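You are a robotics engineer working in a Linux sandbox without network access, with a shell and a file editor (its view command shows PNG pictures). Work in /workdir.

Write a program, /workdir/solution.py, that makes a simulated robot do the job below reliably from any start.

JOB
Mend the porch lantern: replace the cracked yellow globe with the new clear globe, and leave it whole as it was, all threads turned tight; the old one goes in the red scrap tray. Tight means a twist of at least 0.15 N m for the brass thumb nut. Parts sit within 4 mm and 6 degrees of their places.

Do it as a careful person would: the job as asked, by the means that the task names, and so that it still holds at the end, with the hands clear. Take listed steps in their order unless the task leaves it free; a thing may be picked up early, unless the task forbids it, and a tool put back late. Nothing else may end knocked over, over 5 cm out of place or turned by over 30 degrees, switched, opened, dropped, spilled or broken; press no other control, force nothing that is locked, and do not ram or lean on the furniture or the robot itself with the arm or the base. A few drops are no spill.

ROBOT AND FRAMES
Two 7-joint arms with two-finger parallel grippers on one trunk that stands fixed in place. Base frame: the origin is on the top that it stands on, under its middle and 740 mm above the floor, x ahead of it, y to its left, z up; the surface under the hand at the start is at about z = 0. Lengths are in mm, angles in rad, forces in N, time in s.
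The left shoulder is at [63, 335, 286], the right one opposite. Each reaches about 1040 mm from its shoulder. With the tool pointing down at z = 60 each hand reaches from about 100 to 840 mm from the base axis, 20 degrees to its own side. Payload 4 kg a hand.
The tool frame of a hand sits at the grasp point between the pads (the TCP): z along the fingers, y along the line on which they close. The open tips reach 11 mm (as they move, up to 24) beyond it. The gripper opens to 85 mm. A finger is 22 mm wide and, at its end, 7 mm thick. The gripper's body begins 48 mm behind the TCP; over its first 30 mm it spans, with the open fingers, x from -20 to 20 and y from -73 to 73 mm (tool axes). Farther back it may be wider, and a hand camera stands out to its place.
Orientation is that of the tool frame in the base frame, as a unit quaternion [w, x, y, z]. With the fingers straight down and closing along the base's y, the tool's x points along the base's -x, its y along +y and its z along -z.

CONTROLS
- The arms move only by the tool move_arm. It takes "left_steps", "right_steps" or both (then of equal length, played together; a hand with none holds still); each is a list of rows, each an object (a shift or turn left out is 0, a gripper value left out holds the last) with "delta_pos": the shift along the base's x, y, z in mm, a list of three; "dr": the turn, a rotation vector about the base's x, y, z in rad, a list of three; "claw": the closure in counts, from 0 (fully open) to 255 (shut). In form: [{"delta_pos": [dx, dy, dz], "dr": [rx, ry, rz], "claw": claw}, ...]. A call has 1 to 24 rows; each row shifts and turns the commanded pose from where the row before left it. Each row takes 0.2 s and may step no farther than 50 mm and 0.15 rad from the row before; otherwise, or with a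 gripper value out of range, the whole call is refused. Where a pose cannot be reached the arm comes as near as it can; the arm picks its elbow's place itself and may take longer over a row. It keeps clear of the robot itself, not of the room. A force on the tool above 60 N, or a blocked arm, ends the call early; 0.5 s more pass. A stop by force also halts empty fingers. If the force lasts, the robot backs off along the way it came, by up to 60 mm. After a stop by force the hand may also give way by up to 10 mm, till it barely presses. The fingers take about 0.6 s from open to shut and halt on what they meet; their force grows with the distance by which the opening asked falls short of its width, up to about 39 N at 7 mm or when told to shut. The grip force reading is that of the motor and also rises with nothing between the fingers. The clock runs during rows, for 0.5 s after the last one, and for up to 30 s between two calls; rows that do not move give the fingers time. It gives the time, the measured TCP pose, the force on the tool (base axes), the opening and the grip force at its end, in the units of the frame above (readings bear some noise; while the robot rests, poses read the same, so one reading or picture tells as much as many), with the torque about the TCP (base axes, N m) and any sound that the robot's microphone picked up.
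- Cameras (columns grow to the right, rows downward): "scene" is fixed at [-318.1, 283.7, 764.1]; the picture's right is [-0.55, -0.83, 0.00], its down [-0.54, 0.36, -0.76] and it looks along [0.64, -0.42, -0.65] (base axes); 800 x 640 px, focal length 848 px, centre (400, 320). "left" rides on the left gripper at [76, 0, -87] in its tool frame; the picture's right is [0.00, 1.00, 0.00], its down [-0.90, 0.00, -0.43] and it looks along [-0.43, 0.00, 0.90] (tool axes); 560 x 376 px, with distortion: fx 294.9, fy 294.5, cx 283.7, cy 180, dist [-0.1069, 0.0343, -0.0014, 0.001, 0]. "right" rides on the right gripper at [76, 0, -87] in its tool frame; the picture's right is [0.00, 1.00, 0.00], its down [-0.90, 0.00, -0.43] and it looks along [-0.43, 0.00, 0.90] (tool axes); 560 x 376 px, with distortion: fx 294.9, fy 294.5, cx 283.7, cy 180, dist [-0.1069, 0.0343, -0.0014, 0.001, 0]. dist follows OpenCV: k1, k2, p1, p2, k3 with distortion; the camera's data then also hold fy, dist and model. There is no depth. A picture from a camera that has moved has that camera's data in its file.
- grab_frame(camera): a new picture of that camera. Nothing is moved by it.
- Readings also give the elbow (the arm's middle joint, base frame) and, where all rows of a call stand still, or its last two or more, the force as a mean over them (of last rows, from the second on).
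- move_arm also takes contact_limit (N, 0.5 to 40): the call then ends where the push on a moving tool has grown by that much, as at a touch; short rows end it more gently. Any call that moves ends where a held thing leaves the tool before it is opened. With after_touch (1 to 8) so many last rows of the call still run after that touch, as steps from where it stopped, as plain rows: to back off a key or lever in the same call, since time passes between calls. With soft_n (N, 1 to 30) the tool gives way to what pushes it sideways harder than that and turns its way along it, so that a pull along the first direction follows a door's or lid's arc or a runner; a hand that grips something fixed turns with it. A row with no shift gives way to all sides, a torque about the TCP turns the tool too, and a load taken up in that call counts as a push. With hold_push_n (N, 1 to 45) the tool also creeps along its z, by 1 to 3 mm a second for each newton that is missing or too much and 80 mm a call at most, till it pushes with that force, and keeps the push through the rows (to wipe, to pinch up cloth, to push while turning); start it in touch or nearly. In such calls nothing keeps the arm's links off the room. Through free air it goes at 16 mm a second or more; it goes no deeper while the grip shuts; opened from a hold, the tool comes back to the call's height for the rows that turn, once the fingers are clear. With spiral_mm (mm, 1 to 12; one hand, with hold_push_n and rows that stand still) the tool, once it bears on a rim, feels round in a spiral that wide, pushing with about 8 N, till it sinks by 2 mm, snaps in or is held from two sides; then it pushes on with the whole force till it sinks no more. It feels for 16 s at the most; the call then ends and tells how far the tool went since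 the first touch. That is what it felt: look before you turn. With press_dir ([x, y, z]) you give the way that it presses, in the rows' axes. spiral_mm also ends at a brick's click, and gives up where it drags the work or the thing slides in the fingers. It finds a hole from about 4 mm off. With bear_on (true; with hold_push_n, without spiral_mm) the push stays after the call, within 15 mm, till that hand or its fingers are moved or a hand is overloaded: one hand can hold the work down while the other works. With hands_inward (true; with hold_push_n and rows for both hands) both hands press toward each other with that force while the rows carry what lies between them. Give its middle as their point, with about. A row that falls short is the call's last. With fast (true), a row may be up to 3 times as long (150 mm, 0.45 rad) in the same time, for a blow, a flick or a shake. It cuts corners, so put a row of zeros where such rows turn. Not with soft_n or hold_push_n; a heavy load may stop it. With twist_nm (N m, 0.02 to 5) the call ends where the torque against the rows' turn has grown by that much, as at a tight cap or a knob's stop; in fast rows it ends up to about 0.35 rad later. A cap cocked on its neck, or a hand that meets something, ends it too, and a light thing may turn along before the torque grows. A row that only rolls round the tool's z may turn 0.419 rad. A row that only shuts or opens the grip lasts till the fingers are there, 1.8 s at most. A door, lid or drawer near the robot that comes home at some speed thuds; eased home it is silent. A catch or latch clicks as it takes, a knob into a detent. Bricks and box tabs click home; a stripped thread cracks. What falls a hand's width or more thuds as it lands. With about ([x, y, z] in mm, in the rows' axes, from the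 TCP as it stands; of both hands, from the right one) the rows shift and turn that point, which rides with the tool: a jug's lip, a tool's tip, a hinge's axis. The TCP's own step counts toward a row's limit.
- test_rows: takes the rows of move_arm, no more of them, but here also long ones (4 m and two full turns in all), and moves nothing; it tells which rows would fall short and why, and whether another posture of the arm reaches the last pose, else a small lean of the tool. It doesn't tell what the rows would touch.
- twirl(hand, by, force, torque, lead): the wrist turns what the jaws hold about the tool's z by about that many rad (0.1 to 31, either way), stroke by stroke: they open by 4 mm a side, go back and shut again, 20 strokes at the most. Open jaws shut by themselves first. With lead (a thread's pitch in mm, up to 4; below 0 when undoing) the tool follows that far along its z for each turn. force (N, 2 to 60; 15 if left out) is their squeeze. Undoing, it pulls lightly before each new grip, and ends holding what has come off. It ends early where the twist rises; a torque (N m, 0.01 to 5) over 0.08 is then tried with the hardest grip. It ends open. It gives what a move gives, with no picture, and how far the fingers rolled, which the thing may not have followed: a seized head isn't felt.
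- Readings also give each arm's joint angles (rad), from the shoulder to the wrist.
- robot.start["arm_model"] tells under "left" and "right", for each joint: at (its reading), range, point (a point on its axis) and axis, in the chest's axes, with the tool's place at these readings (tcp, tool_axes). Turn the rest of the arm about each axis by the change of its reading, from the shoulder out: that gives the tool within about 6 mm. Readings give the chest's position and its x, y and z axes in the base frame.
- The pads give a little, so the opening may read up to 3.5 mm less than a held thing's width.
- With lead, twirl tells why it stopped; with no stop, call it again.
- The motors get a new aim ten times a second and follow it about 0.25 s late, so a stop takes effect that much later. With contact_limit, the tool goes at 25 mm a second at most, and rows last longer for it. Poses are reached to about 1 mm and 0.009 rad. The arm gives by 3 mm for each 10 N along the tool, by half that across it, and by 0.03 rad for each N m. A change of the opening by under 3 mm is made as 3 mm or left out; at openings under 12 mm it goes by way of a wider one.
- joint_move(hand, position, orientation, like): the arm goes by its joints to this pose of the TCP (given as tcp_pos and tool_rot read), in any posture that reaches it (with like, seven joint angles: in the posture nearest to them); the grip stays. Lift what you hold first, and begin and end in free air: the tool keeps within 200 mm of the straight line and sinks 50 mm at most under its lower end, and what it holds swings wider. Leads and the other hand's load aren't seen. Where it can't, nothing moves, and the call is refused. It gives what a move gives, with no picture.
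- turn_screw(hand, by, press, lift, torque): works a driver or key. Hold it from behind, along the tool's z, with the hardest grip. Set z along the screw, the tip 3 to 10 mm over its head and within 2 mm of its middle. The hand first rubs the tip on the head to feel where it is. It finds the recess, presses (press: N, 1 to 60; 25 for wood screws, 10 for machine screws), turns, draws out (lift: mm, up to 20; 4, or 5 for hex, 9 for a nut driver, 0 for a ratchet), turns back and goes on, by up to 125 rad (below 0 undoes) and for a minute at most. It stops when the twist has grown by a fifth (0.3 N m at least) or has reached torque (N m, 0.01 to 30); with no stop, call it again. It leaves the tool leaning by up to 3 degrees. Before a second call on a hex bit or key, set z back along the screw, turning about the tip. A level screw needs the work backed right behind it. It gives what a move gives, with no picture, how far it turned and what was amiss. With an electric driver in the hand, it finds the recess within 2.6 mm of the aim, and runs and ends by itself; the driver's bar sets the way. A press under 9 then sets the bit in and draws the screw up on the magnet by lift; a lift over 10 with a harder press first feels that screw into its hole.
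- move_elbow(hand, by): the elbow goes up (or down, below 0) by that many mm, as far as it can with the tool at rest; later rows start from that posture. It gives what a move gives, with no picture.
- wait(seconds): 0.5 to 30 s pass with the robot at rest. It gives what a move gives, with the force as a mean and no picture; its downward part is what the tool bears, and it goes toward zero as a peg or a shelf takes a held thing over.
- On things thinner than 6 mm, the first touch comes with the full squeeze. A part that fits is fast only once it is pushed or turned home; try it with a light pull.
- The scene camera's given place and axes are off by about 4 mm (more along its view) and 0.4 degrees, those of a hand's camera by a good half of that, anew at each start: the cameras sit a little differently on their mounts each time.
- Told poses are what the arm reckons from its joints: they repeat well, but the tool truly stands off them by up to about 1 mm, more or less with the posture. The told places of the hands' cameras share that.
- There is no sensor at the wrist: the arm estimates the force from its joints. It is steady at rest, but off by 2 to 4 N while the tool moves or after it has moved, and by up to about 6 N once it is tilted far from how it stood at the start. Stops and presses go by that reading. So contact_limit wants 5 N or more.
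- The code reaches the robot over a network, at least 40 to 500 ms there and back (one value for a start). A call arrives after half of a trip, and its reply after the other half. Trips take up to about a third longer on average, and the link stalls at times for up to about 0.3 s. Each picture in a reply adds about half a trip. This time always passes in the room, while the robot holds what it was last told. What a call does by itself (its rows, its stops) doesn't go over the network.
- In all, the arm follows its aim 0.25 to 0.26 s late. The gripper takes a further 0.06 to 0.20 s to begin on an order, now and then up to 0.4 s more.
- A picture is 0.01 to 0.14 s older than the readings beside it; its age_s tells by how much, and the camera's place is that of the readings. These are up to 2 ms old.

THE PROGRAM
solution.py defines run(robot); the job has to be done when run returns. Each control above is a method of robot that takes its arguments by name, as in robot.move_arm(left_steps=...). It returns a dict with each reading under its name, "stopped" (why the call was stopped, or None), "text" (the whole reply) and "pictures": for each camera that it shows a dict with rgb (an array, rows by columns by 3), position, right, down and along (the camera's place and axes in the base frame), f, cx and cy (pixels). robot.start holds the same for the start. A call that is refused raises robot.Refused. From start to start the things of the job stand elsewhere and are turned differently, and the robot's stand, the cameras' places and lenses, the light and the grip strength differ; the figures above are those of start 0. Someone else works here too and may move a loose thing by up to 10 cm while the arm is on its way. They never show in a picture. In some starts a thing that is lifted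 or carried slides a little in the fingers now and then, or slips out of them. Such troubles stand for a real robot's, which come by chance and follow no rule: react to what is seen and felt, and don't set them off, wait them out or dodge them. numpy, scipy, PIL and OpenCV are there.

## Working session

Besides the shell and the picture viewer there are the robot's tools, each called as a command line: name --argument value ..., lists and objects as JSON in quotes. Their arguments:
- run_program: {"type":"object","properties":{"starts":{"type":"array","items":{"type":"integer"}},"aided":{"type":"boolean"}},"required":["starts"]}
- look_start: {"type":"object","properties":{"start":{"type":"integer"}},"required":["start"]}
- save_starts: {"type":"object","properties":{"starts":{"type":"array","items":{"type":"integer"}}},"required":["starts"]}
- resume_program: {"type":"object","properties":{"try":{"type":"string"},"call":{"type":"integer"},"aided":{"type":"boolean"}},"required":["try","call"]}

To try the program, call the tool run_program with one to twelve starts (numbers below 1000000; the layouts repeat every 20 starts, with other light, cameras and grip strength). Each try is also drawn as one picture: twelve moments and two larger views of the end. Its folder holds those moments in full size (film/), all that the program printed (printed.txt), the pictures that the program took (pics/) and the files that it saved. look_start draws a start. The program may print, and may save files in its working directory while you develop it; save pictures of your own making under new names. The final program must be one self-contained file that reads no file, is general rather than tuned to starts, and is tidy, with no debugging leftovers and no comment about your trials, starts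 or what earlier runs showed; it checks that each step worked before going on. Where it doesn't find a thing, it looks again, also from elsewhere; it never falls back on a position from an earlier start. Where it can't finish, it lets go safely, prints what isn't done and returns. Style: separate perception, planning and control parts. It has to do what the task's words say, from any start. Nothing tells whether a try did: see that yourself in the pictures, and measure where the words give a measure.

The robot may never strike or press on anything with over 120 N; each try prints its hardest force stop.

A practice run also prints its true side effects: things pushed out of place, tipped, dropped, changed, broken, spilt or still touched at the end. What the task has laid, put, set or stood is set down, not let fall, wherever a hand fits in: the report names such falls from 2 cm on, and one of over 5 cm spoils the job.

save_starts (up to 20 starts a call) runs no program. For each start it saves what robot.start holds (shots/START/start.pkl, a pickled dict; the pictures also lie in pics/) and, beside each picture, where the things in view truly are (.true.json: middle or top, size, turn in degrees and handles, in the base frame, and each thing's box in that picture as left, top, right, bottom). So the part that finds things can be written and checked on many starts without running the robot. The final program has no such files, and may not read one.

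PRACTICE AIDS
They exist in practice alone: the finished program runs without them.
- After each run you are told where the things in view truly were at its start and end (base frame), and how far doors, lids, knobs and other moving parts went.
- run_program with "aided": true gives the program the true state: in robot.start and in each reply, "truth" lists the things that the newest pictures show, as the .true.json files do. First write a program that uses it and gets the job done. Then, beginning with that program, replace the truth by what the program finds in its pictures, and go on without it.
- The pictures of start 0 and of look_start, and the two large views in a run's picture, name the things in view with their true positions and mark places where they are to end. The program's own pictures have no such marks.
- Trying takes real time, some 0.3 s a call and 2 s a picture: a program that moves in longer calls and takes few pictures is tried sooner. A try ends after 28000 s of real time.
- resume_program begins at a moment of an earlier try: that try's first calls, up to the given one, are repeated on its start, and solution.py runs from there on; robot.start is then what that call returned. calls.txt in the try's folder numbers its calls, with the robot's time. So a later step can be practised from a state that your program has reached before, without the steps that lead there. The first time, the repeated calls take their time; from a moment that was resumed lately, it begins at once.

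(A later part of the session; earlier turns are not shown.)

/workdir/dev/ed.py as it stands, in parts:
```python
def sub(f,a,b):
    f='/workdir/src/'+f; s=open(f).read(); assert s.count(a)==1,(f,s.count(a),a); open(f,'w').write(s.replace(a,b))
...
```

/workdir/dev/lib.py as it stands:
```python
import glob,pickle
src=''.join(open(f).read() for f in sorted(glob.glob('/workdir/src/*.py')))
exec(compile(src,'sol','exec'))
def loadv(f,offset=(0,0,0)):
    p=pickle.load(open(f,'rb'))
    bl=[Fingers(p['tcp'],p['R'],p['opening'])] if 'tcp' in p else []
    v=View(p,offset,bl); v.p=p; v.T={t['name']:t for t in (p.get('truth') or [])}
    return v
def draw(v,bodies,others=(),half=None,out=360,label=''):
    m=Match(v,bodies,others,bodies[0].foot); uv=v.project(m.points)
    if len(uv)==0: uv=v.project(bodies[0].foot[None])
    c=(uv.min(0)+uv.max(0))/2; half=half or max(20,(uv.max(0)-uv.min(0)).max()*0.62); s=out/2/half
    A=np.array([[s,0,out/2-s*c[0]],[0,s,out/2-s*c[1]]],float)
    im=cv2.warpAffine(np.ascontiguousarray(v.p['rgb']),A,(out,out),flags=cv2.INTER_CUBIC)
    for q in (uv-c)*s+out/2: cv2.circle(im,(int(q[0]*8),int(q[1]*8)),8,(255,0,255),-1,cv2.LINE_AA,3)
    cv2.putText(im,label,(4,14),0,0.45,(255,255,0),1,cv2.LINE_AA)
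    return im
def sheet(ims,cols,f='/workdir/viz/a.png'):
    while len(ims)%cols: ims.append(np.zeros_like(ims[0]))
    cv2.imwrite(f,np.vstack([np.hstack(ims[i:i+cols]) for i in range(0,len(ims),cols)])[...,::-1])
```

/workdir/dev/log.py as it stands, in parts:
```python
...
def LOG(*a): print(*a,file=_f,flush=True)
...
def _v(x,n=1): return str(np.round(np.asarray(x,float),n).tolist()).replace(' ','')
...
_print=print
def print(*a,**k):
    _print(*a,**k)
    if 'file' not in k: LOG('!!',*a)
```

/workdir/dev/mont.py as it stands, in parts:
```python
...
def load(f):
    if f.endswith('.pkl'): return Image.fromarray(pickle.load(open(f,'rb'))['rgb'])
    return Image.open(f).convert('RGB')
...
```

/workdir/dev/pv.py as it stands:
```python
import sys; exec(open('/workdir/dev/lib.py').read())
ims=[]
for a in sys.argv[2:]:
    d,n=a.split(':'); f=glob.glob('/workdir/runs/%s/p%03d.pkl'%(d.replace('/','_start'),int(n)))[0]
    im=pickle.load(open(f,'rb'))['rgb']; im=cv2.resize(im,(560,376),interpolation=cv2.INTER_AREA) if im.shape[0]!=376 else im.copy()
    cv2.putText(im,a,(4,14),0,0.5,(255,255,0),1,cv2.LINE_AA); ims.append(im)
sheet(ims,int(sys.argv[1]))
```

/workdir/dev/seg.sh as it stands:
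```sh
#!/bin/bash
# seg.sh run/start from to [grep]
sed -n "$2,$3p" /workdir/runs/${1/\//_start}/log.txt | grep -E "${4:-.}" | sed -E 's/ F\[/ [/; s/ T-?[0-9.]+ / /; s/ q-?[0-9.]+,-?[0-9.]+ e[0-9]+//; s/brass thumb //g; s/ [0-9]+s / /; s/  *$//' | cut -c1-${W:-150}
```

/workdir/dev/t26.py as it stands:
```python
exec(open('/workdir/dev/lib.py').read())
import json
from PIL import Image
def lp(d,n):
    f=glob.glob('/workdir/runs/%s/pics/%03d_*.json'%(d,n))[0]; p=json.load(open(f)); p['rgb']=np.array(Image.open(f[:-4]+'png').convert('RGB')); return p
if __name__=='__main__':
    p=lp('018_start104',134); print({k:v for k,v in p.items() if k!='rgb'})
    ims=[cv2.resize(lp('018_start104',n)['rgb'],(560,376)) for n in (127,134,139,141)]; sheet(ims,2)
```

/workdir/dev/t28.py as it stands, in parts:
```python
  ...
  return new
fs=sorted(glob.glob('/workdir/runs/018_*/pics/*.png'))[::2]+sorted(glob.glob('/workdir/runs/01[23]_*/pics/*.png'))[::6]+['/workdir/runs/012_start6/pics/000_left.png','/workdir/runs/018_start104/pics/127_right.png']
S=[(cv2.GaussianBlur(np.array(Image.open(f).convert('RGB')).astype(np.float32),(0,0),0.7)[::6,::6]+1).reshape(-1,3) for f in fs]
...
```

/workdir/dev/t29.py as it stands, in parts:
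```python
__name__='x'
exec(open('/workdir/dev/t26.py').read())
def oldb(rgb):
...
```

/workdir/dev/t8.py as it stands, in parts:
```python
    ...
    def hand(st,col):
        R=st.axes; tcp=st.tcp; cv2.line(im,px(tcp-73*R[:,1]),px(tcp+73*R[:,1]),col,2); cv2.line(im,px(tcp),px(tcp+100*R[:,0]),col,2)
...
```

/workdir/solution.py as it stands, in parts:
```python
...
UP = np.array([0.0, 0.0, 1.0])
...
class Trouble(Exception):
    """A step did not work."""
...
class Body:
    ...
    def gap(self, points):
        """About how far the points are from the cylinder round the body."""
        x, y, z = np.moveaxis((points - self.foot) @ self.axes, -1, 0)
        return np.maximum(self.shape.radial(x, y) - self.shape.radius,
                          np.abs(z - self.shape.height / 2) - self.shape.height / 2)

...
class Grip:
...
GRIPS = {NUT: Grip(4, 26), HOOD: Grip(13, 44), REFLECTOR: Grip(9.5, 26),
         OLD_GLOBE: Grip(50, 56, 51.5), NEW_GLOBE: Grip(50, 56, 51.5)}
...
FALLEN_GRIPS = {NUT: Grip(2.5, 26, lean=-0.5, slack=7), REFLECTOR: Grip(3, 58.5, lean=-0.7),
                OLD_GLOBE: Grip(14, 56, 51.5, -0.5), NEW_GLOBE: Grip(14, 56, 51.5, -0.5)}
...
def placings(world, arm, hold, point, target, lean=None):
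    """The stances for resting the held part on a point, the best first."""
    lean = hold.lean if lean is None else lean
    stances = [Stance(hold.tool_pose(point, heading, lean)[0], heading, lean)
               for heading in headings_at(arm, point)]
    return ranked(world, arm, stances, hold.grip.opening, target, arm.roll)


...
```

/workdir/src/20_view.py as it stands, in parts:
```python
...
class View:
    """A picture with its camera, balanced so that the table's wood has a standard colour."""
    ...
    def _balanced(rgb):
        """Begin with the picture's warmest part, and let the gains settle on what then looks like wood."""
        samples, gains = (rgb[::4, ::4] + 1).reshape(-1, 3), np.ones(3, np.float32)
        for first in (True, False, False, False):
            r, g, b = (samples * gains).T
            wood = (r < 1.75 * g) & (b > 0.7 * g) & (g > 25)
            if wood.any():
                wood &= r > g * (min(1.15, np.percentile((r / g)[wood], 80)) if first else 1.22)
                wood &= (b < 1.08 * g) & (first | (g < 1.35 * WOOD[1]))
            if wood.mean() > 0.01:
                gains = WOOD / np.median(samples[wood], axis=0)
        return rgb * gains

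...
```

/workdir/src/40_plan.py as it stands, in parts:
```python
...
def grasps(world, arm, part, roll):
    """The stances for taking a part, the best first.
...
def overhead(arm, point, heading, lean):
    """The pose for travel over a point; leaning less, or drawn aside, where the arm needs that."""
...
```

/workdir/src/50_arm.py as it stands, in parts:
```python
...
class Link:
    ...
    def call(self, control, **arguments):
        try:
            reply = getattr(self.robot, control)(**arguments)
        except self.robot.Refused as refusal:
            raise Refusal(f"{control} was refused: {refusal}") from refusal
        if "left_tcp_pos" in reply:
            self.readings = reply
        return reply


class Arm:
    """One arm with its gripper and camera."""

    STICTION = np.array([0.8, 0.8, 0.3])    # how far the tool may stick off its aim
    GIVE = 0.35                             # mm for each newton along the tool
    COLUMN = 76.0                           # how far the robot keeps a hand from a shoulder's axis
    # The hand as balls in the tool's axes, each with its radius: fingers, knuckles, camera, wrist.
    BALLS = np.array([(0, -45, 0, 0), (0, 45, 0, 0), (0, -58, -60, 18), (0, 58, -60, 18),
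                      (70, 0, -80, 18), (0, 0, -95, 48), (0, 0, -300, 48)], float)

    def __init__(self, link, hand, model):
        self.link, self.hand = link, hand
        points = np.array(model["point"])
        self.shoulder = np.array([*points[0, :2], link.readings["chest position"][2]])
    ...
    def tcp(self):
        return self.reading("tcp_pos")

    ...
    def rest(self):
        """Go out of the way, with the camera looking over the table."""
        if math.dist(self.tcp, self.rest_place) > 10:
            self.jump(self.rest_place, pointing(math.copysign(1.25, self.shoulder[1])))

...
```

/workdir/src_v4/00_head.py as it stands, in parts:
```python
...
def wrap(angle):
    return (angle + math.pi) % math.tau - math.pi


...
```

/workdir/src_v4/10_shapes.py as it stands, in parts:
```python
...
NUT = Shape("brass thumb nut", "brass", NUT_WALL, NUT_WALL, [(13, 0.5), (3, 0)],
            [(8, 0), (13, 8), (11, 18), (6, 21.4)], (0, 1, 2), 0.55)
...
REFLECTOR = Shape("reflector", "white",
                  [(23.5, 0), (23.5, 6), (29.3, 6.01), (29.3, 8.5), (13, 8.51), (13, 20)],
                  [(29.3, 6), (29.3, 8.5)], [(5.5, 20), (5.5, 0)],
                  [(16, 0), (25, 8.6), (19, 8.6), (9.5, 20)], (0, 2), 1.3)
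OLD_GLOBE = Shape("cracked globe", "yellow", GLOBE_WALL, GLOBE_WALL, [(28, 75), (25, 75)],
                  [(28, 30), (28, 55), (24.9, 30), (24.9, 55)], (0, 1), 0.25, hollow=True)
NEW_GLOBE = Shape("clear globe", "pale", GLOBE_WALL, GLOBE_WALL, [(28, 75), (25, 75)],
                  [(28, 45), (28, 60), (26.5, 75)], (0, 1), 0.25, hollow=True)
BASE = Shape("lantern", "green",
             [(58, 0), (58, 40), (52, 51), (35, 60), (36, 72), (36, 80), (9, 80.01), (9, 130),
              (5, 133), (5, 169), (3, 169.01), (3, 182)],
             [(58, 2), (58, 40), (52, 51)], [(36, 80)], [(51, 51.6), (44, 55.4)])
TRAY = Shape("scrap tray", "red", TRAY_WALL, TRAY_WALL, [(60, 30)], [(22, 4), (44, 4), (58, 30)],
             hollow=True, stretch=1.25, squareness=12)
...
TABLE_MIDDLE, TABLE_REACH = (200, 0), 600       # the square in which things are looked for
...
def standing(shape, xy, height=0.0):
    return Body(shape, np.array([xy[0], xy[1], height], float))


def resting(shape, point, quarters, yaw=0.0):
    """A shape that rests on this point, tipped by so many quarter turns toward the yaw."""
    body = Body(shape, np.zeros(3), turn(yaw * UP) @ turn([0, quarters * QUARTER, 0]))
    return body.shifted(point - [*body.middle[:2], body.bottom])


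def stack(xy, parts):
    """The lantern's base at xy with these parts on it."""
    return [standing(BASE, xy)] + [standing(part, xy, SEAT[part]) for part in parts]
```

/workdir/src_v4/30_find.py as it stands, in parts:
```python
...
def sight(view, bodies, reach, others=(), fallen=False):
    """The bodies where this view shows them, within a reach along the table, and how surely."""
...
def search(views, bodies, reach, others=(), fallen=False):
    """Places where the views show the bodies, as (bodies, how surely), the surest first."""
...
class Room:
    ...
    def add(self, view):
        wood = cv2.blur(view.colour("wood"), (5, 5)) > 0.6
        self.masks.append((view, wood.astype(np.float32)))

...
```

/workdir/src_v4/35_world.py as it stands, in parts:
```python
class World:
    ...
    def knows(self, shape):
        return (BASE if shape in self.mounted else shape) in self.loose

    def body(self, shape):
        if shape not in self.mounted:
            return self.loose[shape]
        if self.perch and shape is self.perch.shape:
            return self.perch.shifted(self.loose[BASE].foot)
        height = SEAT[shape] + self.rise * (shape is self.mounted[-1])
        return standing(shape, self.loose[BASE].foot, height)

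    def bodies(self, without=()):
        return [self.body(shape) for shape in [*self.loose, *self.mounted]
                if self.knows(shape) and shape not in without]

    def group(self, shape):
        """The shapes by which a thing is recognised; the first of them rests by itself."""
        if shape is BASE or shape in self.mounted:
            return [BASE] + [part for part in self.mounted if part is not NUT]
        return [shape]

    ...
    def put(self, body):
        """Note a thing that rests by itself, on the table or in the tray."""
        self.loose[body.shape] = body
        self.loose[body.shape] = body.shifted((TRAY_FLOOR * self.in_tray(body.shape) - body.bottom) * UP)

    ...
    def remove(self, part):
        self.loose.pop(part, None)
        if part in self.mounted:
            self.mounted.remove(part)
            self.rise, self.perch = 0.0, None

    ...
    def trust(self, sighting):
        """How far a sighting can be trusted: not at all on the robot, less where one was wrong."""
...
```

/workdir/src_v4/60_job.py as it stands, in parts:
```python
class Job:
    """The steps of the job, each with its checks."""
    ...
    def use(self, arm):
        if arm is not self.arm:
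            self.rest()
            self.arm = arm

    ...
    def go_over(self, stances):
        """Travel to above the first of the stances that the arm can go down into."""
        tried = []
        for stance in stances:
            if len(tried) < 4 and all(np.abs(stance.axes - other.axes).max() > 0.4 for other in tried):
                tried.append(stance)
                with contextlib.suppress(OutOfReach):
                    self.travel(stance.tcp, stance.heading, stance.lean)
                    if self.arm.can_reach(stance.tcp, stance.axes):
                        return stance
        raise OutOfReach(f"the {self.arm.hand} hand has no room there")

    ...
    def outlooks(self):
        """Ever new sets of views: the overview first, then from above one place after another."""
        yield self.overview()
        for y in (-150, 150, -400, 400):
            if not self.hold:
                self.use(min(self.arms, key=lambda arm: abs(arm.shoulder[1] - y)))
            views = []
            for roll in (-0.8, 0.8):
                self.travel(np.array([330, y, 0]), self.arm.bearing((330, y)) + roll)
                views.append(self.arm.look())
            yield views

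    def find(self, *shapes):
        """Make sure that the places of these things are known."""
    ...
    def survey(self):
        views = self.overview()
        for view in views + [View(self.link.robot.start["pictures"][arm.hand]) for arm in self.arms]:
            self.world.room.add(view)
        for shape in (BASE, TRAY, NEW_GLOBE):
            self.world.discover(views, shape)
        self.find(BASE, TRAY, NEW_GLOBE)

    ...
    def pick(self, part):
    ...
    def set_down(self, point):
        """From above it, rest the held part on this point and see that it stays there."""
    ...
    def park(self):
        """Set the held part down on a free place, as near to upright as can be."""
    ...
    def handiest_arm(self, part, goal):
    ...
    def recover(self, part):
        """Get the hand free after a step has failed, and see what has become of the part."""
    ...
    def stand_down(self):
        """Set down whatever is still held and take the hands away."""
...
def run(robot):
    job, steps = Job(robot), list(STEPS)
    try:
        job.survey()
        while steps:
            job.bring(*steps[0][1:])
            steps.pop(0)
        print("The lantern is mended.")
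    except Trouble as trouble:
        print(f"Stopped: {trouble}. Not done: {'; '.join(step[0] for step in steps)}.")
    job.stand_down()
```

```bash
cd /workdir && cat dev/t4.py | head -20; cat > dev/t30.py <<'EOF'
__name__='x'
exec(open('/workdir/dev/t26.py').read())
import types
from multiprocessing import Pool
st0=pickle.load(open('/workdir/shots/0/start.pkl','rb'))
def one(d):
    vs=[View(lp(d,n)) for n in (5,6,7)]
    J=Job(types.SimpleNamespace(start=st0)); w=J.world; out=[d[-9:]]
    for v in vs+[View(json.load(open(f))|{'rgb':np.array(Image.open(f[:-4]+'png').convert('RGB'))}) for f in glob.glob('/workdir/runs/%s/pics/000_[lr]*.json'%d)]: w.room.add(v)
    for S in (BASE,TRAY,NEW_GLOBE):
        g=w.group(S); guess=stack(TABLE_MIDDLE,g[1:]) if S is BASE else [standing(S,TABLE_MIDDLE)]
        f=sorted(search(vs,guess,TABLE_REACH,w.bodies(g)),key=w.trust,reverse=True)
        w.put(f[0][0][0]); out.append('%s %s'%(f[0][0][0].foot[:2].round().astype(int).tolist(),[round(w.trust(x),2) for x in f[:2]]))
    for part,goal in ((NUT,None),(OLD_GLOBE,TRAY),(NEW_GLOBE,BASE)):
        A=J.arm=J.handiest_arm(part,goal); g=grasps(w,A,part,0)[0]; out.append('%s l%.2f c%.0f'%(A.hand[0],g.lean,g.cost))
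    return ' | '.join(out)
ds=[d.split('/')[-1] for d in sorted(glob.glob('/workdir/runs/018_*'))+[d for d in sorted(glob.glob('/workdir/runs/01[23]_*')) if int(d.split('start')[1])%20>11]]
with Pool(2) as P:
    for r in P.imap(one,ds): print(r,flush=True)
v=View(lp('018_start104',127)); print(sight(v,[standing(REFLECTOR,(391,229))],12)[1])
EOF
time python3 dev/t30.py
```

```text
exec(open('/workdir/dev/lib.py').read())
def survey_views(s):
    d=glob.glob('/workdir/runs/00[78]_start%d'%s)[0]
    st=pickle.load(open(d+'/start.pkl','rb'))
    vs=[loadv(d+'/p%03d.pkl'%n) for n in (3,4,5)]
    for h in ('left','right'):
        R=Rotation.from_quat(np.roll(st[h+'_tool_rot'],-1)).as_matrix()
        v=View(st['pictures'][h],(0,0,0),[Fingers(np.array(st[h+'_tcp_pos']),R,85)]); v.p=st['pictures'][h]; vs.append(v)
    T={t['name']:t for t in st['truth']}
    for v in vs[:3]: T.update(v.T)
    return vs,T,st
if __name__=='__main__':
  xs,ys=np.arange(750,-250,-5.),np.arange(750,-750,-5.)
  G=np.stack([*np.meshgrid(xs,ys,indexing='ij'),np.zeros((len(xs),len(ys)))],-1)
  ims=[]
  for s in range(20,40):
    vs,T,_=survey_views(s)
    W=np.array([v.sample(v.colour('wood'),G) for v in vs])
    im=np.dstack([W[[0,3]].mean(0),W[[1,4]].mean(0),W[2]])*255
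    ims.append(im.astype(np.uint8))Traceback (most recent call last):
  File "/workdir/dev/t30.py", line 19, in <module>
    for r in P.imap(one,ds): print(r,flush=True)
             ~~~~~~^^^^^^^^
    raise value
    put(task)
    ~~~^^^^^^
    self._send_bytes(_ForkingPickler.dumps(obj))
                     ~~~~~~~~~~~~~~~~~~~~~^^^^^
    cls(buf, protocol).dump(obj)
    ~~~~~~~~~~~~~~~~~~~~~~~^^^^^
_pickle.PicklingError: Can't pickle <function one at 0x7f375ad2b6a0>: import of module 'x' failed

real	0m0.619s
user	0m0.758s
sys	0m0.073s
```

```bash
cd /workdir && sed -i "s/^import types/import types; __name__='__main__'/" dev/t30.py && time OMP_NUM_THREADS=1 python3 dev/t30.py
```

```text
_start100 | [291, -31] [0.63, 0.24] | [287, 161] [0.74] | [246, -171] [0.78, 0.4] | l l0.00 c3 | l l0.00 c1 | l l0.00 c1
_start101 | [188, -46] [0.61, 0.19] | [294, 158] [0.73] | [316, 27] [0.73, 0.4] | l l0.00 c0 | l l0.00 c1 | l l0.00 c2
_start102 | [259, -42] [0.64, 0.21] | [286, 149] [0.71] | [192, -201] [0.79, 0.37] | l l0.00 c1 | l l0.00 c0 | l l0.00 c0
_start103 | [260, -44] [0.65, 0.27] | [69, -138] [0.77] | [127, 127] [0.79, 0.41] | l l0.00 c1 | l l0.00 c1 | r l0.00 c1
_start104 | [296, -107] [0.63, 0.24] | [245, 106] [0.73] | [37, -88] [0.74, 0.42] | r l0.00 c1 | r l0.00 c2 | l l0.00 c11
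_start105 | [312, -106] [0.65, 0.21] | [285, 157] [0.75] | [142, -59] [0.79, 0.38] | r l0.00 c2 | r l0.00 c2 | r l0.00 c1
_start106 | [335, 34] [0.6, 0.22] | [298, 265] [0.73] | [256, -129] [0.71, 0.4] | l l0.00 c3 | r l0.00 c4 | r l0.00 c1
_start107 | [342, -177] [0.62, 0.27] | [288, 51] [0.73] | [215, -248] [0.77, 0.45] | r l0.00 c3 | r l0.00 c6 | l l0.00 c0
_start108 | [380, -45] [0.52, 0.21] | [294, 146] [0.75] | [186, -35] [0.78, 0.42] | r l0.00 c2 | r l0.00 c3 | r l0.00 c0
_start109 | [169, -67] [0.62, 0.2] | [233, 100] [0.74] | [130, -199] [0.75, 0.36] | l l0.00 c1 | l l0.00 c3 | l l0.00 c3
_start110 | [277, -23] [0.62, 0.23] | [297, 154] [0.75] | [144, -93] [0.71, 0.25] | l l0.00 c0 | l l0.00 c0 | l l0.00 c1
_start111 | [227, -70] [0.64, 0.21] | [242, 157] [0.74] | [146, -187] [0.8, 0.37] | l l0.00 c0 | r l0.00 c1 | l l0.00 c1
2_start12 | [331, -168] [0.62, 0.2] | [291, 103] [0.74] | [161, -2] [0.73, 0.42] | r l0.00 c1 | r l0.00 c1 | r l0.00 c0
2_start15 | [225, 0] [0.59, 0.19] | [293, 160] [0.69] | [204, -141] [0.79, 0.42] | r l0.00 c2 | r l0.00 c4 | l l0.00 c6
2_start17 | [238, 30] [0.61, 0.19] | [247, 209] [0.71] | [88, -190] [0.7, 0.44] | r l0.00 c7 | r l0.00 c8 | l l0.00 c7
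2_start19 | [157, -9] [0.64, 0.24] | [291, 147] [0.7] | [325, -82] [0.8, 0.29] | l l0.00 c4 | l l0.00 c2 | l l0.00 c6
2_start54 | [143, -2] [0.67, 0.24] | [187, 205] [0.76] | [320, -52] [0.79, 0.44] | r l0.00 c3 | r l0.00 c2 | r l0.00 c3
3_start73 | [187, -43] [0.66, 0.22] | [293, 191] [0.76] | [359, -93] [0.73, 0.44] | l l0.00 c0 | l l0.00 c1 | l l0.00 c8
3_start74 | [151, 3] [0.59, 0.22] | [195, 212] [0.75] | [329, -47] [0.78, 0.37] | l l0.00 c0 | r l0.00 c4 | r l0.00 c4
3_start76 | [193, -117] [0.63, 0.15] | [194, 61] [0.75] | [184, -258] [0.51, 0.44] | l l0.00 c11 | l l0.00 c13 | l l0.00 c18
3_start77 | [240, 34] [0.63, 0.16] | [246, 211] [0.74] | [92, -188] [0.75, 0.44] | r l0.00 c2 | r l0.00 c5 | l l0.00 c7
3_start79 | [157, -14] [0.66, 0.21] | [290, 150] [0.77] | [327, -88] [0.81, 0.39] | l l0.00 c4 | l l0.00 c5 | l l0.00 c6
0.7560001559549818
real	2m22.719s
user	4m36.885s
sys	0m2.306s
```

```bash
cd /workdir && cat > dev/t31.py <<'EOF'
__name__='x'
exec(open('/workdir/dev/t26.py').read())
import types
st0=pickle.load(open('/workdir/shots/0/start.pkl','rb'))
d='018_start109'
vs=[View(lp(d,n)) for n in (5,6,7)]
J=Job(types.SimpleNamespace(start=st0)); w=J.world
for v in vs: w.room.add(v)
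w.mounted=[]; w.put(standing(BASE,(175,-63))); w.put(resting(TRAY,np.array([240,105,0.]),0,-1.57))
J.arm=J.arms[0]
for az in (0,0.6,1.1,1.57,2.1):
    out=[]
    for dd in (80,90,100,115,130,150):
        w.put(standing(NEW_GLOBE,np.array([60,-330])+dd*np.array([math.cos(az),math.sin(az)])))
        try: A=J.handiest_arm(NEW_GLOBE,BASE)
        except Trouble: out.append('none'); continue
        g=grasps(w,A,NEW_GLOBE,0)[0]; o=overhead(A,g.tcp,g.heading,g.lean)
        out.append('%s h%.1f l%.2f c%.0f o%d'%(A.hand[0],wrap(g.heading-az),g.lean,g.cost,math.dist(o[0][:2],g.tcp[:2])))
    print(az,' | '.join(out))
w.remove(NEW_GLOBE)
for ns in ((168,169,170),(206,207,208)):
    vs=[View(lp(d,n)) for n in ns]; f=search(vs,[standing(NEW_GLOBE,TABLE_MIDDLE)],TABLE_REACH,w.bodies()); print([(x[0][0].foot[:2].round().tolist(),round(w.trust(x),2)) for x in f])
EOF
python3 dev/t31.py
```

```text
0 l h0.0 l-0.50 c32 o59 | l h0.1 l-0.50 c31 o60 | l h0.1 l-0.25 c24 o60 | l h-0.1 l-0.25 c16 o70 | l h-0.1 l0.00 c7 o60 | l h-0.3 l0.00 c1 o59
0.6 l h-0.1 l-0.50 c34 o0 | l h0.2 l-0.50 c33 o0 | l h0.2 l-0.25 c25 o0 | l h-0.8 l-0.25 c18 o0 | l h-0.7 l0.00 c7 o0 | l h-2.2 l0.00 c1 o0
1.1 l h-0.4 l-0.50 c39 o0 | l h-0.4 l-0.50 c38 o0 | l h-0.3 l-0.25 c31 o0 | l h-0.6 l-0.25 c19 o0 | l h-0.6 l0.00 c15 o0 | l h-0.5 l0.00 c4 o0
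1.57 l h-0.4 l-0.50 c44 o0 | l h-0.4 l-0.50 c44 o0 | l h-0.4 l-0.25 c34 o0 | l h-0.6 l-0.25 c30 o0 | l h-0.4 l0.00 c24 o0 | l h0.4 l0.00 c11 o0
2.1 l h-0.2 l-0.50 c50 o0 | l h-0.2 l-0.50 c50 o0 | l h-0.2 l-0.25 c38 o0 | l h-0.2 l-0.25 c30 o0 | l h0.2 l0.00 c28 o0 | l h0.5 l0.00 c21 o0
[([97.0, -249.0], 0.75), ([92.0, -293.0], 0.0), ([39.0, -310.0], 0.0), ([477.0, -256.0], 0.37), ([442.0, 145.0], 0.3), ([-99.0, -559.0], 0.23), ([89.0, 373.0], 0.0)]
[([97.0, -249.0], 0.74), ([478.0, -257.0], 0.36), ([93.0, -333.0], 0.0), ([448.0, 131.0], 0.32), ([425.0, -284.0], 0.26), ([-98.0, -560.0], 0.24), ([91.0, 374.0], 0.0)]
```

```bash
cd /workdir && cat > /tmp/e8.py <<'EOF'
exec(open('/workdir/dev/ed.py').read())
sub('50_arm.py','COLUMN = 76.0','COLUMN = 80.0')
sub('60_job.py','''            if len(tried) < 4 and all(np.abs(stance.axes - other.axes).max() > 0.4 for other in tried):
''','''            alike = [s for s in tried if s.lean == stance.lean and abs(wrap(s.heading - stance.heading)) < 0.4]
            if len(tried) < 6 and not alike:
''')
EOF
python3 /tmp/e8.py; cat > dev/x5.py <<'EOF'
def run(robot):
    j=Job(robot); rng=np.random.default_rng(int(abs(robot.start['left_tcp_pos'][0])*10)); w=j.world
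    try:
        j.survey()
        for side in (-1,1):
            A=j.arms[0 if side<0 else 1]; keep=globals()['LEANS']
            for _ in range(50):
                az=rng.uniform(0.3,1.7); d=rng.uniform(84,110); spot=np.array([60+d*math.cos(az),side*(330-d*math.sin(az)),0])
                if min(b.gap(spot+UP) for b in w.bodies([NEW_GLOBE]))>90: break
            else: continue
            LOG('TARGET',_v(spot),'d%.0f az%.2f'%(d,az))
            try:
                j.use(A); globals()['LEANS']=(-0.5,)
                try: j.pick(NEW_GLOBE)
                finally: globals()['LEANS']=keep
                j.go_over(placings(w,A,j.hold,spot,NEW_GLOBE)); j.set_down(spot)
            except Trouble as t:
                print('harness',t); j.recover(NEW_GLOBE)
            j.rest(); w.remove(NEW_GLOBE); w.fallen.discard(NEW_GLOBE); LOG('PLACED')
            for a in j.arms: a.calibrated=True
            for _ in range(4):
                try:
                    j.find(NEW_GLOBE); j.use(j.handiest_arm(NEW_GLOBE,None)); j.pick(NEW_GLOBE); j.park(); LOG('FETCHED'); print('fetched',round(d),round(az,2)); break
                except Trouble as t:
                    print('trouble',t); j.shunned=j.arm; j.recover(NEW_GLOBE)
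            j.shunned=None
    except Exception: LOG(_tb.format_exc()); _print(_tb.format_exc()[-600:])
    j.stand_down()
EOF
python3 dev/chk.py | grep -v "unused local"; cat src/*.py dev/log.py dev/x5.py > solution.py
```

```text
long 235 107 """Begin with the picture's warmest part, and let 
long 1214 111 alike = [s for s in tried if s.lean == stance.lean
1687 lines
```

run_program --starts '[9,8,12,10,5,2]' --aided true

```text
start 9: the program ran to its end; ended at 470 s after 160 calls; force stops 0; side effects: none; picture: runs/020_start9/film.png
truly, at the start (base frame, mm): lantern base middle [174.0, -66.0, 91.0], turned -98.0 degrees; clear globe middle [136.0, -197.0, 38.0], turned -179.0 degrees; lantern hood middle [174.0, -63.0, 161.0], turned -98.0 degrees; brass thumb nut middle [174.0, -63.0, 184.0], turned -98.0 degrees; cracked yellow globe middle [174.0, -63.0, 110.0], turned -98.0 degrees; scrap top [240.0, 105.0, 4.0], turned -90.0 degrees; lantern leaflet middle [491.0, -60.0, 133.0], turned -83.0 degrees
truly, at the end (base frame, mm): lantern base middle [174.0, -66.0, 91.0], turned -98.0 degrees; clear globe middle [299.0, -203.0, 38.0], turned -167.0 degrees; lantern hood middle [174.0, -63.0, 161.0], turned -98.0 degrees; brass thumb nut middle [174.0, -63.0, 184.0], turned -98.0 degrees; cracked yellow globe middle [174.0, -63.0, 110.0], turned -98.0 degrees; scrap top [240.0, 105.0, 4.0], turned -90.0 degrees
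harness the left hand was stopped (stopped in row 4 (left hand): the held thing left the tool; the commanded pose is now the measured one)
trouble the clear globe is nowhere to be seen
fetched 92 0.9
harness the right hand has no room there
fetched 88 0.47

start 8: the program ran to its end; ended at 377 s after 126 calls; force stops 0; side effects: none; picture: runs/020_start8/film.png
truly, at the start (base frame, mm): lantern base middle [372.0, -41.0, 91.0], turned -122.0 degrees; clear globe middle [181.0, -29.0, 38.0], turned -53.0 degrees; lantern hood middle [374.0, -39.0, 161.0], turned -122.0 degrees; brass thumb nut middle [374.0, -39.0, 184.0], turned -122.0 degrees; cracked yellow globe middle [374.0, -39.0, 110.0], turned -122.0 degrees; scrap top [290.0, 155.0, 4.0], turned -90.0 degrees; red scrap tray middle [290.0, 155.0, 15.0], turned -90.0 degrees; lantern leaflet middle [613.0, -47.0, 133.0], turned -93.0 degrees
truly, at the end (base frame, mm): lantern base middle [372.0, -41.0, 91.0], turned -122.0 degrees; clear globe middle [178.0, -580.0, 28.0], turned 48.0 degrees; lantern hood middle [374.0, -39.0, 161.0], turned -122.0 degrees; brass thumb nut middle [374.0, -39.0, 184.0], turned -122.0 degrees; cracked yellow globe middle [374.0, -39.0, 110.0], turned -122.0 degrees; scrap top [290.0, 155.0, 4.0], turned -90.0 degrees
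harness the left hand was stopped (stopped in row 4 (left hand): the held thing left the tool; the commanded pose is now the measured one)
trouble the clear globe is nowhere to be seen
trouble the right hand was stopped (stopped in row 7 (right hand): the held thing left the tool; the commanded pose is now the measured one)
trouble the left hand was stopped (stopped in row 5 (left hand): the held thing left the tool; the commanded pose is now the measured one)
trouble no hand gets at the clear globe
f.reach_for(part))
                         ~~~~~~~~~~~~~~^^^^^^
  File "solution.py", line 1346, in reach_for
    stance = self.approach(part, plan, grip_for(world.body(part)).opening)
                                                ~~~~~~~~~~^^^^^^
  File "solution.py", line 552, in body
    return self.loose[shape]
           ~~~~~~~~~~^^^^^^^
KeyError: Shape(name='clear globe', colour='pale', profile=[(28, 0), (28, 75)], contour=[(28, 0), (28, 75)], creases=[(28, 75), (25, 75)], paint=[(28, 45), (28, 60), (26.5, 75)], rests=(0, 1), rights_from=0.25, hollow=True, stretch=1.0, squareness=2)

start 12: the program ran to its end; ended at 370 s after 145 calls; force stops 0; side effects: none; picture: runs/020_start12/film.png
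truly, at the start (base frame, mm): lantern base middle [328.0, -169.0, 91.0], turned -85.0 degrees; clear globe middle [158.0, -1.0, 38.0], turned 47.0 degrees; lantern hood middle [328.0, -166.0, 161.0], turned -85.0 degrees; brass thumb nut middle [328.0, -166.0, 184.0], turned -85.0 degrees; cracked yellow globe middle [328.0, -166.0, 110.0], turned -85.0 degrees; scrap top [290.0, 105.0, 4.0], turned -90.0 degrees; lantern leaflet middle [595.0, -64.0, 133.0], turned -97.0 degrees; red scrap tray middle [290.0, 105.0, 15.0], turned -90.0 degrees
truly, at the end (base frame, mm): lantern base middle [328.0, -169.0, 91.0], turned -85.0 degrees; clear globe middle [132.0, 134.0, 38.0], turned 147.0 degrees; lantern hood middle [328.0, -166.0, 161.0], turned -85.0 degrees; brass thumb nut middle [328.0, -166.0, 184.0], turned -85.0 degrees; cracked yellow globe middle [328.0, -166.0, 110.0], turned -85.0 degrees; scrap top [290.0, 105.0, 4.0], turned -90.0 degrees
fetched 89 0.55
trouble the right hand was stopped (stopped in row 3 (right hand): the held thing left the tool; the commanded pose is now the measured one)
trouble the left hand was stopped (stopped (left hand): the held thing left the tool; the commanded pose is now the measured one)
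fetched 93 0.81

start 10: the program ran to its end; ended at 258 s after 135 calls; force stops 0; side effects: none; picture: runs/020_start10/film.png
truly, at the start (base frame, mm): lantern base middle [270.0, -26.0, 91.0], turned -69.0 degrees; clear globe middle [136.0, -93.0, 38.0], turned -130.0 degrees; lantern hood middle [268.0, -23.0, 161.0], turned -69.0 degrees; brass thumb nut middle [268.0, -23.0, 184.0], turned -69.0 degrees; scrap top [290.0, 155.0, 4.0], turned -90.0 degrees; red scrap tray middle [290.0, 155.0, 15.0], turned -90.0 degrees; lantern leaflet middle [568.0, -16.0, 133.0], turned -83.0 degrees
truly, at the end (base frame, mm): lantern base middle [270.0, -26.0, 91.0], turned -69.0 degrees; clear globe middle [127.0, 138.0, 38.0], turned 73.0 degrees; lantern hood middle [268.0, -23.0, 161.0], turned -69.0 degrees; brass thumb nut middle [268.0, -23.0, 184.0], turned -69.0 degrees; cracked yellow globe middle [268.0, -23.0, 110.0], turned -69.0 degrees; scrap top [290.0, 155.0, 4.0], turned -90.0 degrees
fetched 93 1.01
harness the right hand has no room there
fetched 92 0.78

start 5: the program ran to its end; ended at 199 s after 104 calls; force stops 0; side effects: none; picture: runs/020_start5/film.png
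truly, at the start (base frame, mm): lantern base middle [318.0, -113.0, 91.0], turned -79.0 degrees; clear globe middle [147.0, -64.0, 38.0], turned 69.0 degrees; lantern hood middle [317.0, -110.0, 161.0], turned -79.0 degrees; brass thumb nut middle [317.0, -110.0, 184.0], turned -79.0 degrees; cracked yellow globe middle [317.0, -110.0, 110.0], turned -79.0 degrees; scrap top [290.0, 155.0, 4.0], turned -90.0 degrees; lantern leaflet middle [574.0, -19.0, 133.0], turned -95.0 degrees; red scrap tray middle [290.0, 155.0, 15.0], turned -90.0 degrees
truly, at the end (base frame, mm): lantern base middle [318.0, -113.0, 91.0], turned -79.0 degrees; clear globe middle [340.0, -307.0, 38.0], turned 31.0 degrees; lantern hood middle [317.0, -110.0, 161.0], turned -79.0 degrees; brass thumb nut middle [317.0, -110.0, 184.0], turned -79.0 degrees; cracked yellow globe middle [317.0, -110.0, 110.0], turned -79.0 degrees; scrap top [290.0, 155.0, 4.0], turned -90.0 degrees
fetched 105 1.14
fetched 97 0.91

start 2: the program ran to its end; ended at 494 s after 182 calls; force stops 0; side effects: none; picture: runs/020_start2/film.png
truly, at the start (base frame, mm): lantern base middle [259.0, -42.0, 91.0], turned -116.0 degrees; clear globe middle [193.0, -197.0, 38.0], turned 62.0 degrees; lantern hood middle [260.0, -39.0, 161.0], turned -116.0 degrees; brass thumb nut middle [260.0, -39.0, 184.0], turned -116.0 degrees; cracked yellow globe middle [260.0, -39.0, 110.0], turned -116.0 degrees; scrap top [290.0, 155.0, 4.0], turned -90.0 degrees; lantern leaflet middle [592.0, 4.0, 133.0], turned -88.0 degrees; red scrap tray middle [290.0, 155.0, 15.0], turned -90.0 degrees
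truly, at the end (base frame, mm): lantern base middle [259.0, -42.0, 91.0], turned -116.0 degrees; clear globe middle [116.0, 134.0, 27.0], turned 50.0 degrees; lantern hood middle [260.0, -39.0, 161.0], turned -116.0 degrees; brass thumb nut middle [260.0, -39.0, 184.0], turned -116.0 degrees; cracked yellow globe middle [260.0, -39.0, 110.0], turned -116.0 degrees; scrap top [289.0, 154.0, 4.0], turned -89.0 degrees
trouble the left hand was stopped (stopped (left hand): the held thing left the tool; the commanded pose is now the measured one)
fetched 95 0.67
harness the right hand was stopped (stopped in row 3 (right hand): the held thing left the tool; the commanded pose is now the measured one)
trouble the clear globe does not stay where it is seen
trouble no hand gets at the clear globe
trouble no hand gets at the clear globe
trouble the right hand has no room there
```

```bash
cd /workdir; for s in 9 8 12 10 5 2; do echo "== $s"; grep -E "HOLD|left the tool|FOLLOW|heard" runs/020_start$s/log.txt | grep -v "^!!" | sed -E 's/ F\[[^]]*\]//; s/ T-?[0-9.]+ / /; s/ q-?[0-9.]+,-?[0-9.]+ e[0-9]+//; s/the held thing //; s/\[0\.[0-9]+, 0\.[0-9]+\]//' | tr '\n' ';' | tr -s ' ' | cut -c1-1100; echo; done
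```

```text
== 9
 HOLD [26.2,0.0,68.5] lean -0.50;#17 48s lm [142.9,-197.5,226.8] h-0.43 t24 o51.5/0 r4 left the tool; HOLD [-34.6,0.0,39.5] lean 0.87; FOLLOW False [-34.6,0.0,39.5] tilt 50 ; HOLD [0.1,0.0,69.9] lean 0.00; FOLLOW False [0.1,0.0,69.9] tilt 0 ;

== 8
 HOLD [26.7,0.0,69.1] lean -0.50;#17 50s lm [184.4,-39.1,225.0] h-1.24 t24 o52.1/0 r4 left the tool; HOLD [-40.6,0.0,18.6] lean 1.32; FOLLOW False [-40.6,0.0,18.6] tilt 76 ;#85 226s rm [365.7,-254.1,75.3] h2.51 t53 o51.3/0 heard: thud; r7 left the tool; HOLD [-38.9,0.0,31.2] lean 1.07; FOLLOW False [-38.9,0.0,31.2] tilt 61 ;#110 317s lm [143.5,-141.7,166.8] h-1.91 t50 o51.3/0 heard: thud; r5 left the tool;

== 12
 HOLD [27.0,0.0,68.3] lean -0.50; FOLLOW False [27.0,0.0,68.3] tilt -29 ; HOLD [26.3,0.0,68.5] lean -0.50; FOLLOW False [26.3,0.0,68.5] tilt -29 ; HOLD [27.0,-0.0,68.7] lean -0.50; FOLLOW False [27.0,-0.0,68.7] tilt -29 ; HOLD [26.4,0.0,69.0] lean -0.50;#96 214s rm [132.4,256.7,99.8] h-0.79 t27 o50.4/0 r3 left the tool; HOLD [26.6,0.0,68.6] lean -0.50;#117 286s lj [292.9,267.5,363.1] h-0.27 t28 o52.0/0 heard: thud; stopped left the tool; HOLD [-0.1,0.0,70.1] lean -0.00; FOLLOW False [-0.1,0.0,70.1] tilt -0 ;

== 10
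 HOLD [26.8,-0.0,68.0] lean -0.50; FOLLOW False [26.8,-0.0,68.0] tilt -29 ; HOLD [26.9,0.0,69.3] lean -0.50; FOLLOW False [26.9,0.0,69.3] tilt -28 ; HOLD [25.6,-0.0,67.7] lean -0.50; FOLLOW False [25.6,-0.0,67.7] tilt -29 ; HOLD [0.1,-0.0,70.4] lean -0.00; FOLLOW False [0.1,-0.0,70.4] tilt -0 ;

== 5
 HOLD [26.8,-0.0,68.6] lean -0.50; FOLLOW False [26.8,-0.0,68.6] tilt -29 ; HOLD [13.0,-0.0,71.1] lean -0.25; FOLLOW True [12.2,-0.0,75.4] tilt -15 ; HOLD [27.3,-0.0,69.0] lean -0.50; FOLLOW False [27.3,-0.0,69.0] tilt -29 ; HOLD [26.5,-0.0,68.5] lean -0.50; FOLLOW False [26.5,-0.0,68.5] tilt -29 ;

== 2
 HOLD [26.5,0.0,68.2] lean -0.50; FOLLOW False [26.5,0.0,68.2] tilt -29 ; HOLD [26.4,-0.0,68.4] lean -0.50;#44 102s lj [426.5,33.5,381.8] h0.99 t27 o51.6/0 heard: thud; stopped left the tool; HOLD [-39.1,-0.0,5.1] lean 1.57; FOLLOW False [-39.1,-0.0,5.1] tilt 90 ; HOLD [-38.3,-0.0,31.4] lean 1.07;#82 196s rm [121.4,128.8,64.6] h-0.69 t28 o50.8/0 r3 left the tool;
```

```bash
cd /workdir && python3 - <<'EOF'
import glob,re,collections
C=collections.Counter(); D=collections.Counter(); L=[]
for f in sorted(glob.glob('runs/0[01]*/log.txt')):
    cur=None; lines=open(f).read().split('\n'); o=None; forced=False
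    for i,l in enumerate(lines):
        m=re.search(r' o([\d.]+)/(-?\d+)',l)
        if l.startswith('  HOLD'):
            lean=abs(float(l.split('lean')[1])); w=o[0]
            cur=('globe' if 52<w<57.5 and o[1]<27 else 'hood' if 41<w<46 else 'small')+(' lean' if lean>0.15 else ''); C[cur]+=1; forced=False; F=o[1]
        if l.startswith('DROP'): forced=True
        if 'left the tool' in l and l.startswith('#') and not forced and cur: D[cur]+=1; L.append((f[5:-8],cur,F,re.search(r'\d+s (\w+) \[[^]]*,([\d.]+)\]',l).groups())); cur=None
        if m: o=(float(m[1]),int(m[2]))
print(C,D); [print(x) for x in L]
EOF
grep -n "break\|broke\|crack" runs/*/printed.txt | grep -v "cracked" | head
```

```text
Traceback (most recent call last):
  File "<stdin>", line 8, in <module>
IndexError: list index out of range
```

```bash
cd /workdir && python3 - <<'EOF'
import glob,re,collections
C=collections.Counter(); D=collections.Counter(); L=[]
for f in sorted(glob.glob('runs/0*/log.txt')):
    cur=None; lines=open(f).read().split('\n'); o=None; forced=False
    for i,l in enumerate(lines):
        m=re.search(r' o([\d.]+)/(-?\d+)',l)
        if l.startswith('  HOLD') and 'lean' in l:
            lean=abs(float(l.split('lean')[1])); w=o[0]
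            cur=('globe' if 52<w<57.5 and o[1]<27 else 'hood' if 41<w<46 else 'small')+(' lean' if lean>0.15 else ''); C[cur]+=1; forced=False; F=o[1]
        if l.startswith('DROP'): forced=True
        if 'left the tool' in l and l.startswith('#') and not forced and cur: D[cur]+=1; L.append((f[5:-8],cur,F,re.search(r'\d+s (\w+) \[[^]]*,([\d.]+)\]',l).groups())); cur=None
        if m: o=(float(m[1]),int(m[2]))
print(C,D); [print(x) for x in L]
EOF
```

```text
Counter({'small': 167, 'hood': 97, 'globe': 81, 'globe lean': 37, 'small lean': 33, 'hood lean': 1}) Counter({'globe lean': 10, 'small': 10, 'small lean': 3, 'globe': 2, 'hood': 1})
('010_start3', 'globe lean', 17, ('rm', '217.0'))
('011_start0', 'small', 39, ('lm', '63.5'))
('011_start1', 'small', 43, ('lm', '62.6'))
('011_start15', 'small lean', 36, ('lm', '57.3'))
('011_start6', 'small', 42, ('lm', '355.6'))
('011_start6', 'small', 42, ('lm', '210.5'))
('011_start8', 'small lean', 34, ('rm', '206.2'))
('012_start47', 'globe', 17, ('rm', '270.3'))
('012_start47', 'small', 27, ('rm', '63.5'))
('012_start8', 'small', 34, ('rm', '57.8'))
('013_start62', 'small', 25, ('lj', '354.9'))
('013_start63', 'small lean', 31, ('rm', '55.4'))
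('013_start64', 'globe', 19, ('rm', '222.7'))
('013_start67', 'small', 26, ('rj', '354.6'))
('013_start74', 'small', 41, ('lm', '227.0'))
('013_start76', 'small', 40, ('lm', '227.5'))
('013_start76', 'hood', 41, ('lm', '209.6'))
('014_start63', 'globe lean', 17, ('rm', '64.4'))
('020_start12', 'globe lean', 18, ('rm', '99.8'))
('020_start12', 'globe lean', 25, ('lj', '363.1'))
('020_start2', 'globe lean', 17, ('lj', '381.8'))
('020_start2', 'globe lean', 17, ('rm', '64.6'))
('020_start8', 'globe lean', 19, ('lm', '225.0'))
('020_start8', 'globe lean', 20, ('rm', '75.3'))
('020_start8', 'globe lean', 19, ('lm', '166.8'))
('020_start9', 'globe lean', 18, ('lm', '226.8'))
```

```bash
cd /workdir && for s in 10 5 12; do grep -E "STANCE|HOLD|TOUCH" runs/020_start$s/log.txt | sed -E 's/ F\[[^]]*\]//; s/ T-?[0-9.]+ / /; s/ q-?[0-9.]+,-?[0-9.]+ e[0-9]+//' | cut -c1-75 | paste - - - - | tr -s ' \t' | cut -c1-230; done; dev/seg.sh 020/8 10 26; python3 dev/pv.py 2 020/10:19 020/5:19
```

```text
 STANCE [141.9,-100.7,72.8] h-1.14 l-0.50 c31.2	 HOLD [26.8,-0.0,68.0] lean -0.50	 STANCE [116.5,-244.9,72.5] h0.76 l-0.50 c1.8	#22 60s lm [115.8,-245.3,72.5] h0.76 t28 o55.5/17 co=6.0 r4 TOUCH
 STANCE [120.0,-243.8,72.8] h0.52 l-0.50 c31.4	 HOLD [26.9,0.0,69.3] lean -0.50	 STANCE [335.5,358.3,73.7] h2.07 l-0.50 c0.0	#48 109s lm [335.4,358.1,73.5] h2.07 t27 o55.2/20 co=6.0 r4 TOUCH
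 STANCE [330.4,348.6,72.8] h3.68 l-0.50 c31.7	 STANCE [395.9,304.1,72.8] h3.07 l-0.50 c31.4	 HOLD [25.6,-0.0,67.7] lean -0.50	 STANCE [337.5,-300.1,71.6] h1.82 l-0.50 c0.3
#102 196s rm [336.7,-300.6,71.3] h1.82 t28 o54.9/20 co=6.0 r4 TOUCH	 STANCE [340.6,-306.4,70.0] h0.08 l0.00 c0.0	 HOLD [0.1,-0.0,70.4] lean -0.00	 STANCE [127.8,138.4,70.4] h1.43 l-0.00 c0.9
#128 246s rm [127.5,138.1,70.3] h1.43 o55.2/20 co=6.0 r4 TOUCH	
 STANCE [151.8,-73.7,72.8] h-1.35 l-0.50 c30.3	 HOLD [26.8,-0.0,68.6] lean -0.50	 STANCE [111.6,-229.5,73.1] h0.51 l-0.50 c1.8	#22 58s lm [112.0,-230.1,73.2] h0.51 t28 o55.6/18 co=6.0 r4 TOUCH
 STANCE [108.7,-230.9,72.1] h1.01 l-0.25 c23.0	 HOLD [13.0,-0.0,71.1] lean -0.25	 STANCE [135.2,-141.7,72.1] h1.33 l-0.25 c0.3	#48 106s lm [136.1,-140.2,72.4] h1.33 t14 o55.9/19 co=6.0 r4 TOUCH
 STANCE [139.1,-137.7,72.8] h1.18 l-0.50 c31.2	 HOLD [27.3,-0.0,69.0] lean -0.50	 STANCE [127.6,248.5,73.6] h-0.53 l-0.50 c3.7	#72 143s rm [127.5,248.4,73.3] h-0.53 t27 o55.6/19 co=6.0 r4 TOUCH
 STANCE [128.3,246.8,72.8] h-0.53 l-0.50 c33.7	 HOLD [26.5,-0.0,68.5] lean -0.50	 STANCE [339.0,-319.5,72.8] h-1.68 l-0.50 c0.2	#98 192s rm [339.4,-318.8,73.1] h-1.68 t28 o55.6/16 co=6.0 r4 TOUCH
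 STANCE [159.2,-9.3,72.8] h-1.29 l-0.50 c30.1	 HOLD [27.0,0.0,68.3] lean -0.50	 STANCE [144.5,-280.4,72.9] h0.30 l-0.50 c3.4	#23 67s lm [144.2,-280.3,73.4] h0.30 t28 o55.6/20 co=6.0 r4 TOUCH
 STANCE [144.6,-277.6,72.8] h0.30 l-0.50 c33.8	 HOLD [26.3,0.0,68.5] lean -0.50	 STANCE [339.0,319.6,72.7] h1.68 l-0.50 c0.4	#51 126s lm [338.5,319.5,72.2] h1.68 t27 o55.6/20 co=6.0 r4 TOUCH
 STANCE [345.5,305.7,72.8] h-0.59 l-0.50 c31.3	 HOLD [27.0,-0.0,68.7] lean -0.50	 STANCE [131.0,255.5,73.2] h-0.79 l-0.50 c0.6	#75 170s rm [131.4,255.9,79.9] h-0.79 t28 o54.0/16 co=6.0 r3 TOUCH
#76 171s rm [131.1,255.7,79.5] h-0.79 t28 o54.0/17 co=6.0 r2 TOUCH	 STANCE [130.7,255.5,72.8] h-0.79 l-0.50 c31.8	 HOLD [26.4,0.0,69.0] lean -0.50	 STANCE [139.7,252.1,72.8] h-0.77 l-0.50 c30.3
 HOLD [26.6,0.0,68.6] lean -0.50	 STANCE [3.7,148.2,70.0] h1.44 l0.00 c9.8	 HOLD [-0.1,0.0,70.1] lean -0.00	 STANCE [131.5,131.8,70.1] h1.42 l-0.00 c0.2
#138 356s rm [131.8,131.8,70.3] h1.42 o55.6/23 co=6.0 r4 TOUCH	
#6 lj [185.7,-27.5,355.0] h-1.23 [1,2,2] o85.3/0
#7 Pl tray[290,155,15]/-90/0
  see clear globe [182.7,-31.3,0.0] 0.78
#8 lj [186.1,-40.3,355.3] h-1.24 t20 [0,-1,1] o85.3/0
  STANCE [185.7,-40.4,72.8] h-1.24 l-0.50 c30.0
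#10 lm [185.0,-40.3,137.8] h-1.24 t28 [0,-2,2] o76.4/0
#11 Pl
  see clear globe [181.3,-30.0,0.0] 0.68
#12 lm [184.2,-38.7,107.5] h-1.24 t28 [0,-2,2] o76.4/0
#13 lm [184.6,-39.0,72.6] h-1.24 t27 [1,-2,2] o76.4/0 co=6.0
#14 lm [184.5,-39.2,73.4] h-1.24 t28 [3,-2,5] o54.3/19
  HOLD [26.7,0.0,69.1] lean -0.50
#15 lm [184.5,-38.6,100.3] h-1.24 t27 [0,-2,2] o54.3/20
#17 lm [184.4,-39.1,225.0] h-1.24 t24 [1,-1,2] o52.1/0  r4 the held thing left the tool
!! harness the left hand was stopped (stopped in row 4 (left hand): the held thing left the tool; the commanded pose is now the measured one)
#18 lm [184.2,-39.5,225.2] h-1.24 t24 [1,-1,1] o75.9/0
#19 lm [184.1,-38.9,265.3] h-1.24 t24 [0,-0,2] o75.9/0Traceback (most recent call last):
  File "/workdir/dev/pv.py", line 4, in <module>
    d,n=a.split(':'); f=glob.glob('/workdir/runs/%s/p%03d.pkl'%(d.replace('/','_start'),int(n)))[0]
                        ~~~~~~~~~~~~~~~~~~~~~~~~~~~~~~~~~~~~~~~~~~~~~~~~~~~~~~~~~~~~~~~~~~~~~~~~^^^
IndexError: list index out of range
```

```bash
cd /workdir && cat > /tmp/e9.py <<'EOF'
exec(open('/workdir/dev/ed.py').read())
sub('20_view.py','''"""Begin with the picture's warmest part, and let the gains settle on what then looks like wood."""''','''"""Begin with the picture's warmest part; the gains then settle on what looks like wood."""''')
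sub('60_job.py','''            alike = [s for s in tried if s.lean == stance.lean and abs(wrap(s.heading - stance.heading)) < 0.4]
            if len(tried) < 6 and not alike:
''','''            turns = [abs(wrap(s.heading - stance.heading)) for s in tried if s.lean == stance.lean]
            if len(tried) < 6 and min(turns, default=math.pi) > 0.4:
''')
sub('35_world.py','''    def body(self, shape):
''','''    def body(self, shape):
        if not self.knows(shape):
            raise Trouble(f"the {shape.name} has been lost from sight")
''')
sub('60_job.py','''        if not self.hold:
            self.find(BASE, part, goal or BASE)
''','''        self.find(BASE, goal or BASE, BASE if self.hold else part)
        if not self.hold:
''')
sub('60_job.py','''join(step[0] for step in steps)}.")
    job.stand_down()''','''join(step[0] for step in steps)}.")
    finally:
        job.stand_down()''')
EOF
python3 /tmp/e9.py; python3 dev/chk.py | grep -v "unused local"; sed 's/w.fallen.discard(NEW_GLOBE); //' dev/x5.py > dev/x6.py; cat >> dev/x6.py <<'EOF'
GRIPS[NEW_GLOBE]=Grip(36,56,0); FALLEN_GRIPS[NEW_GLOBE]=Grip(14,56,0,-0.5)
EOF
cat src/*.py dev/log.py dev/x6.py > solution.py
```

```text
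1690 lines
```

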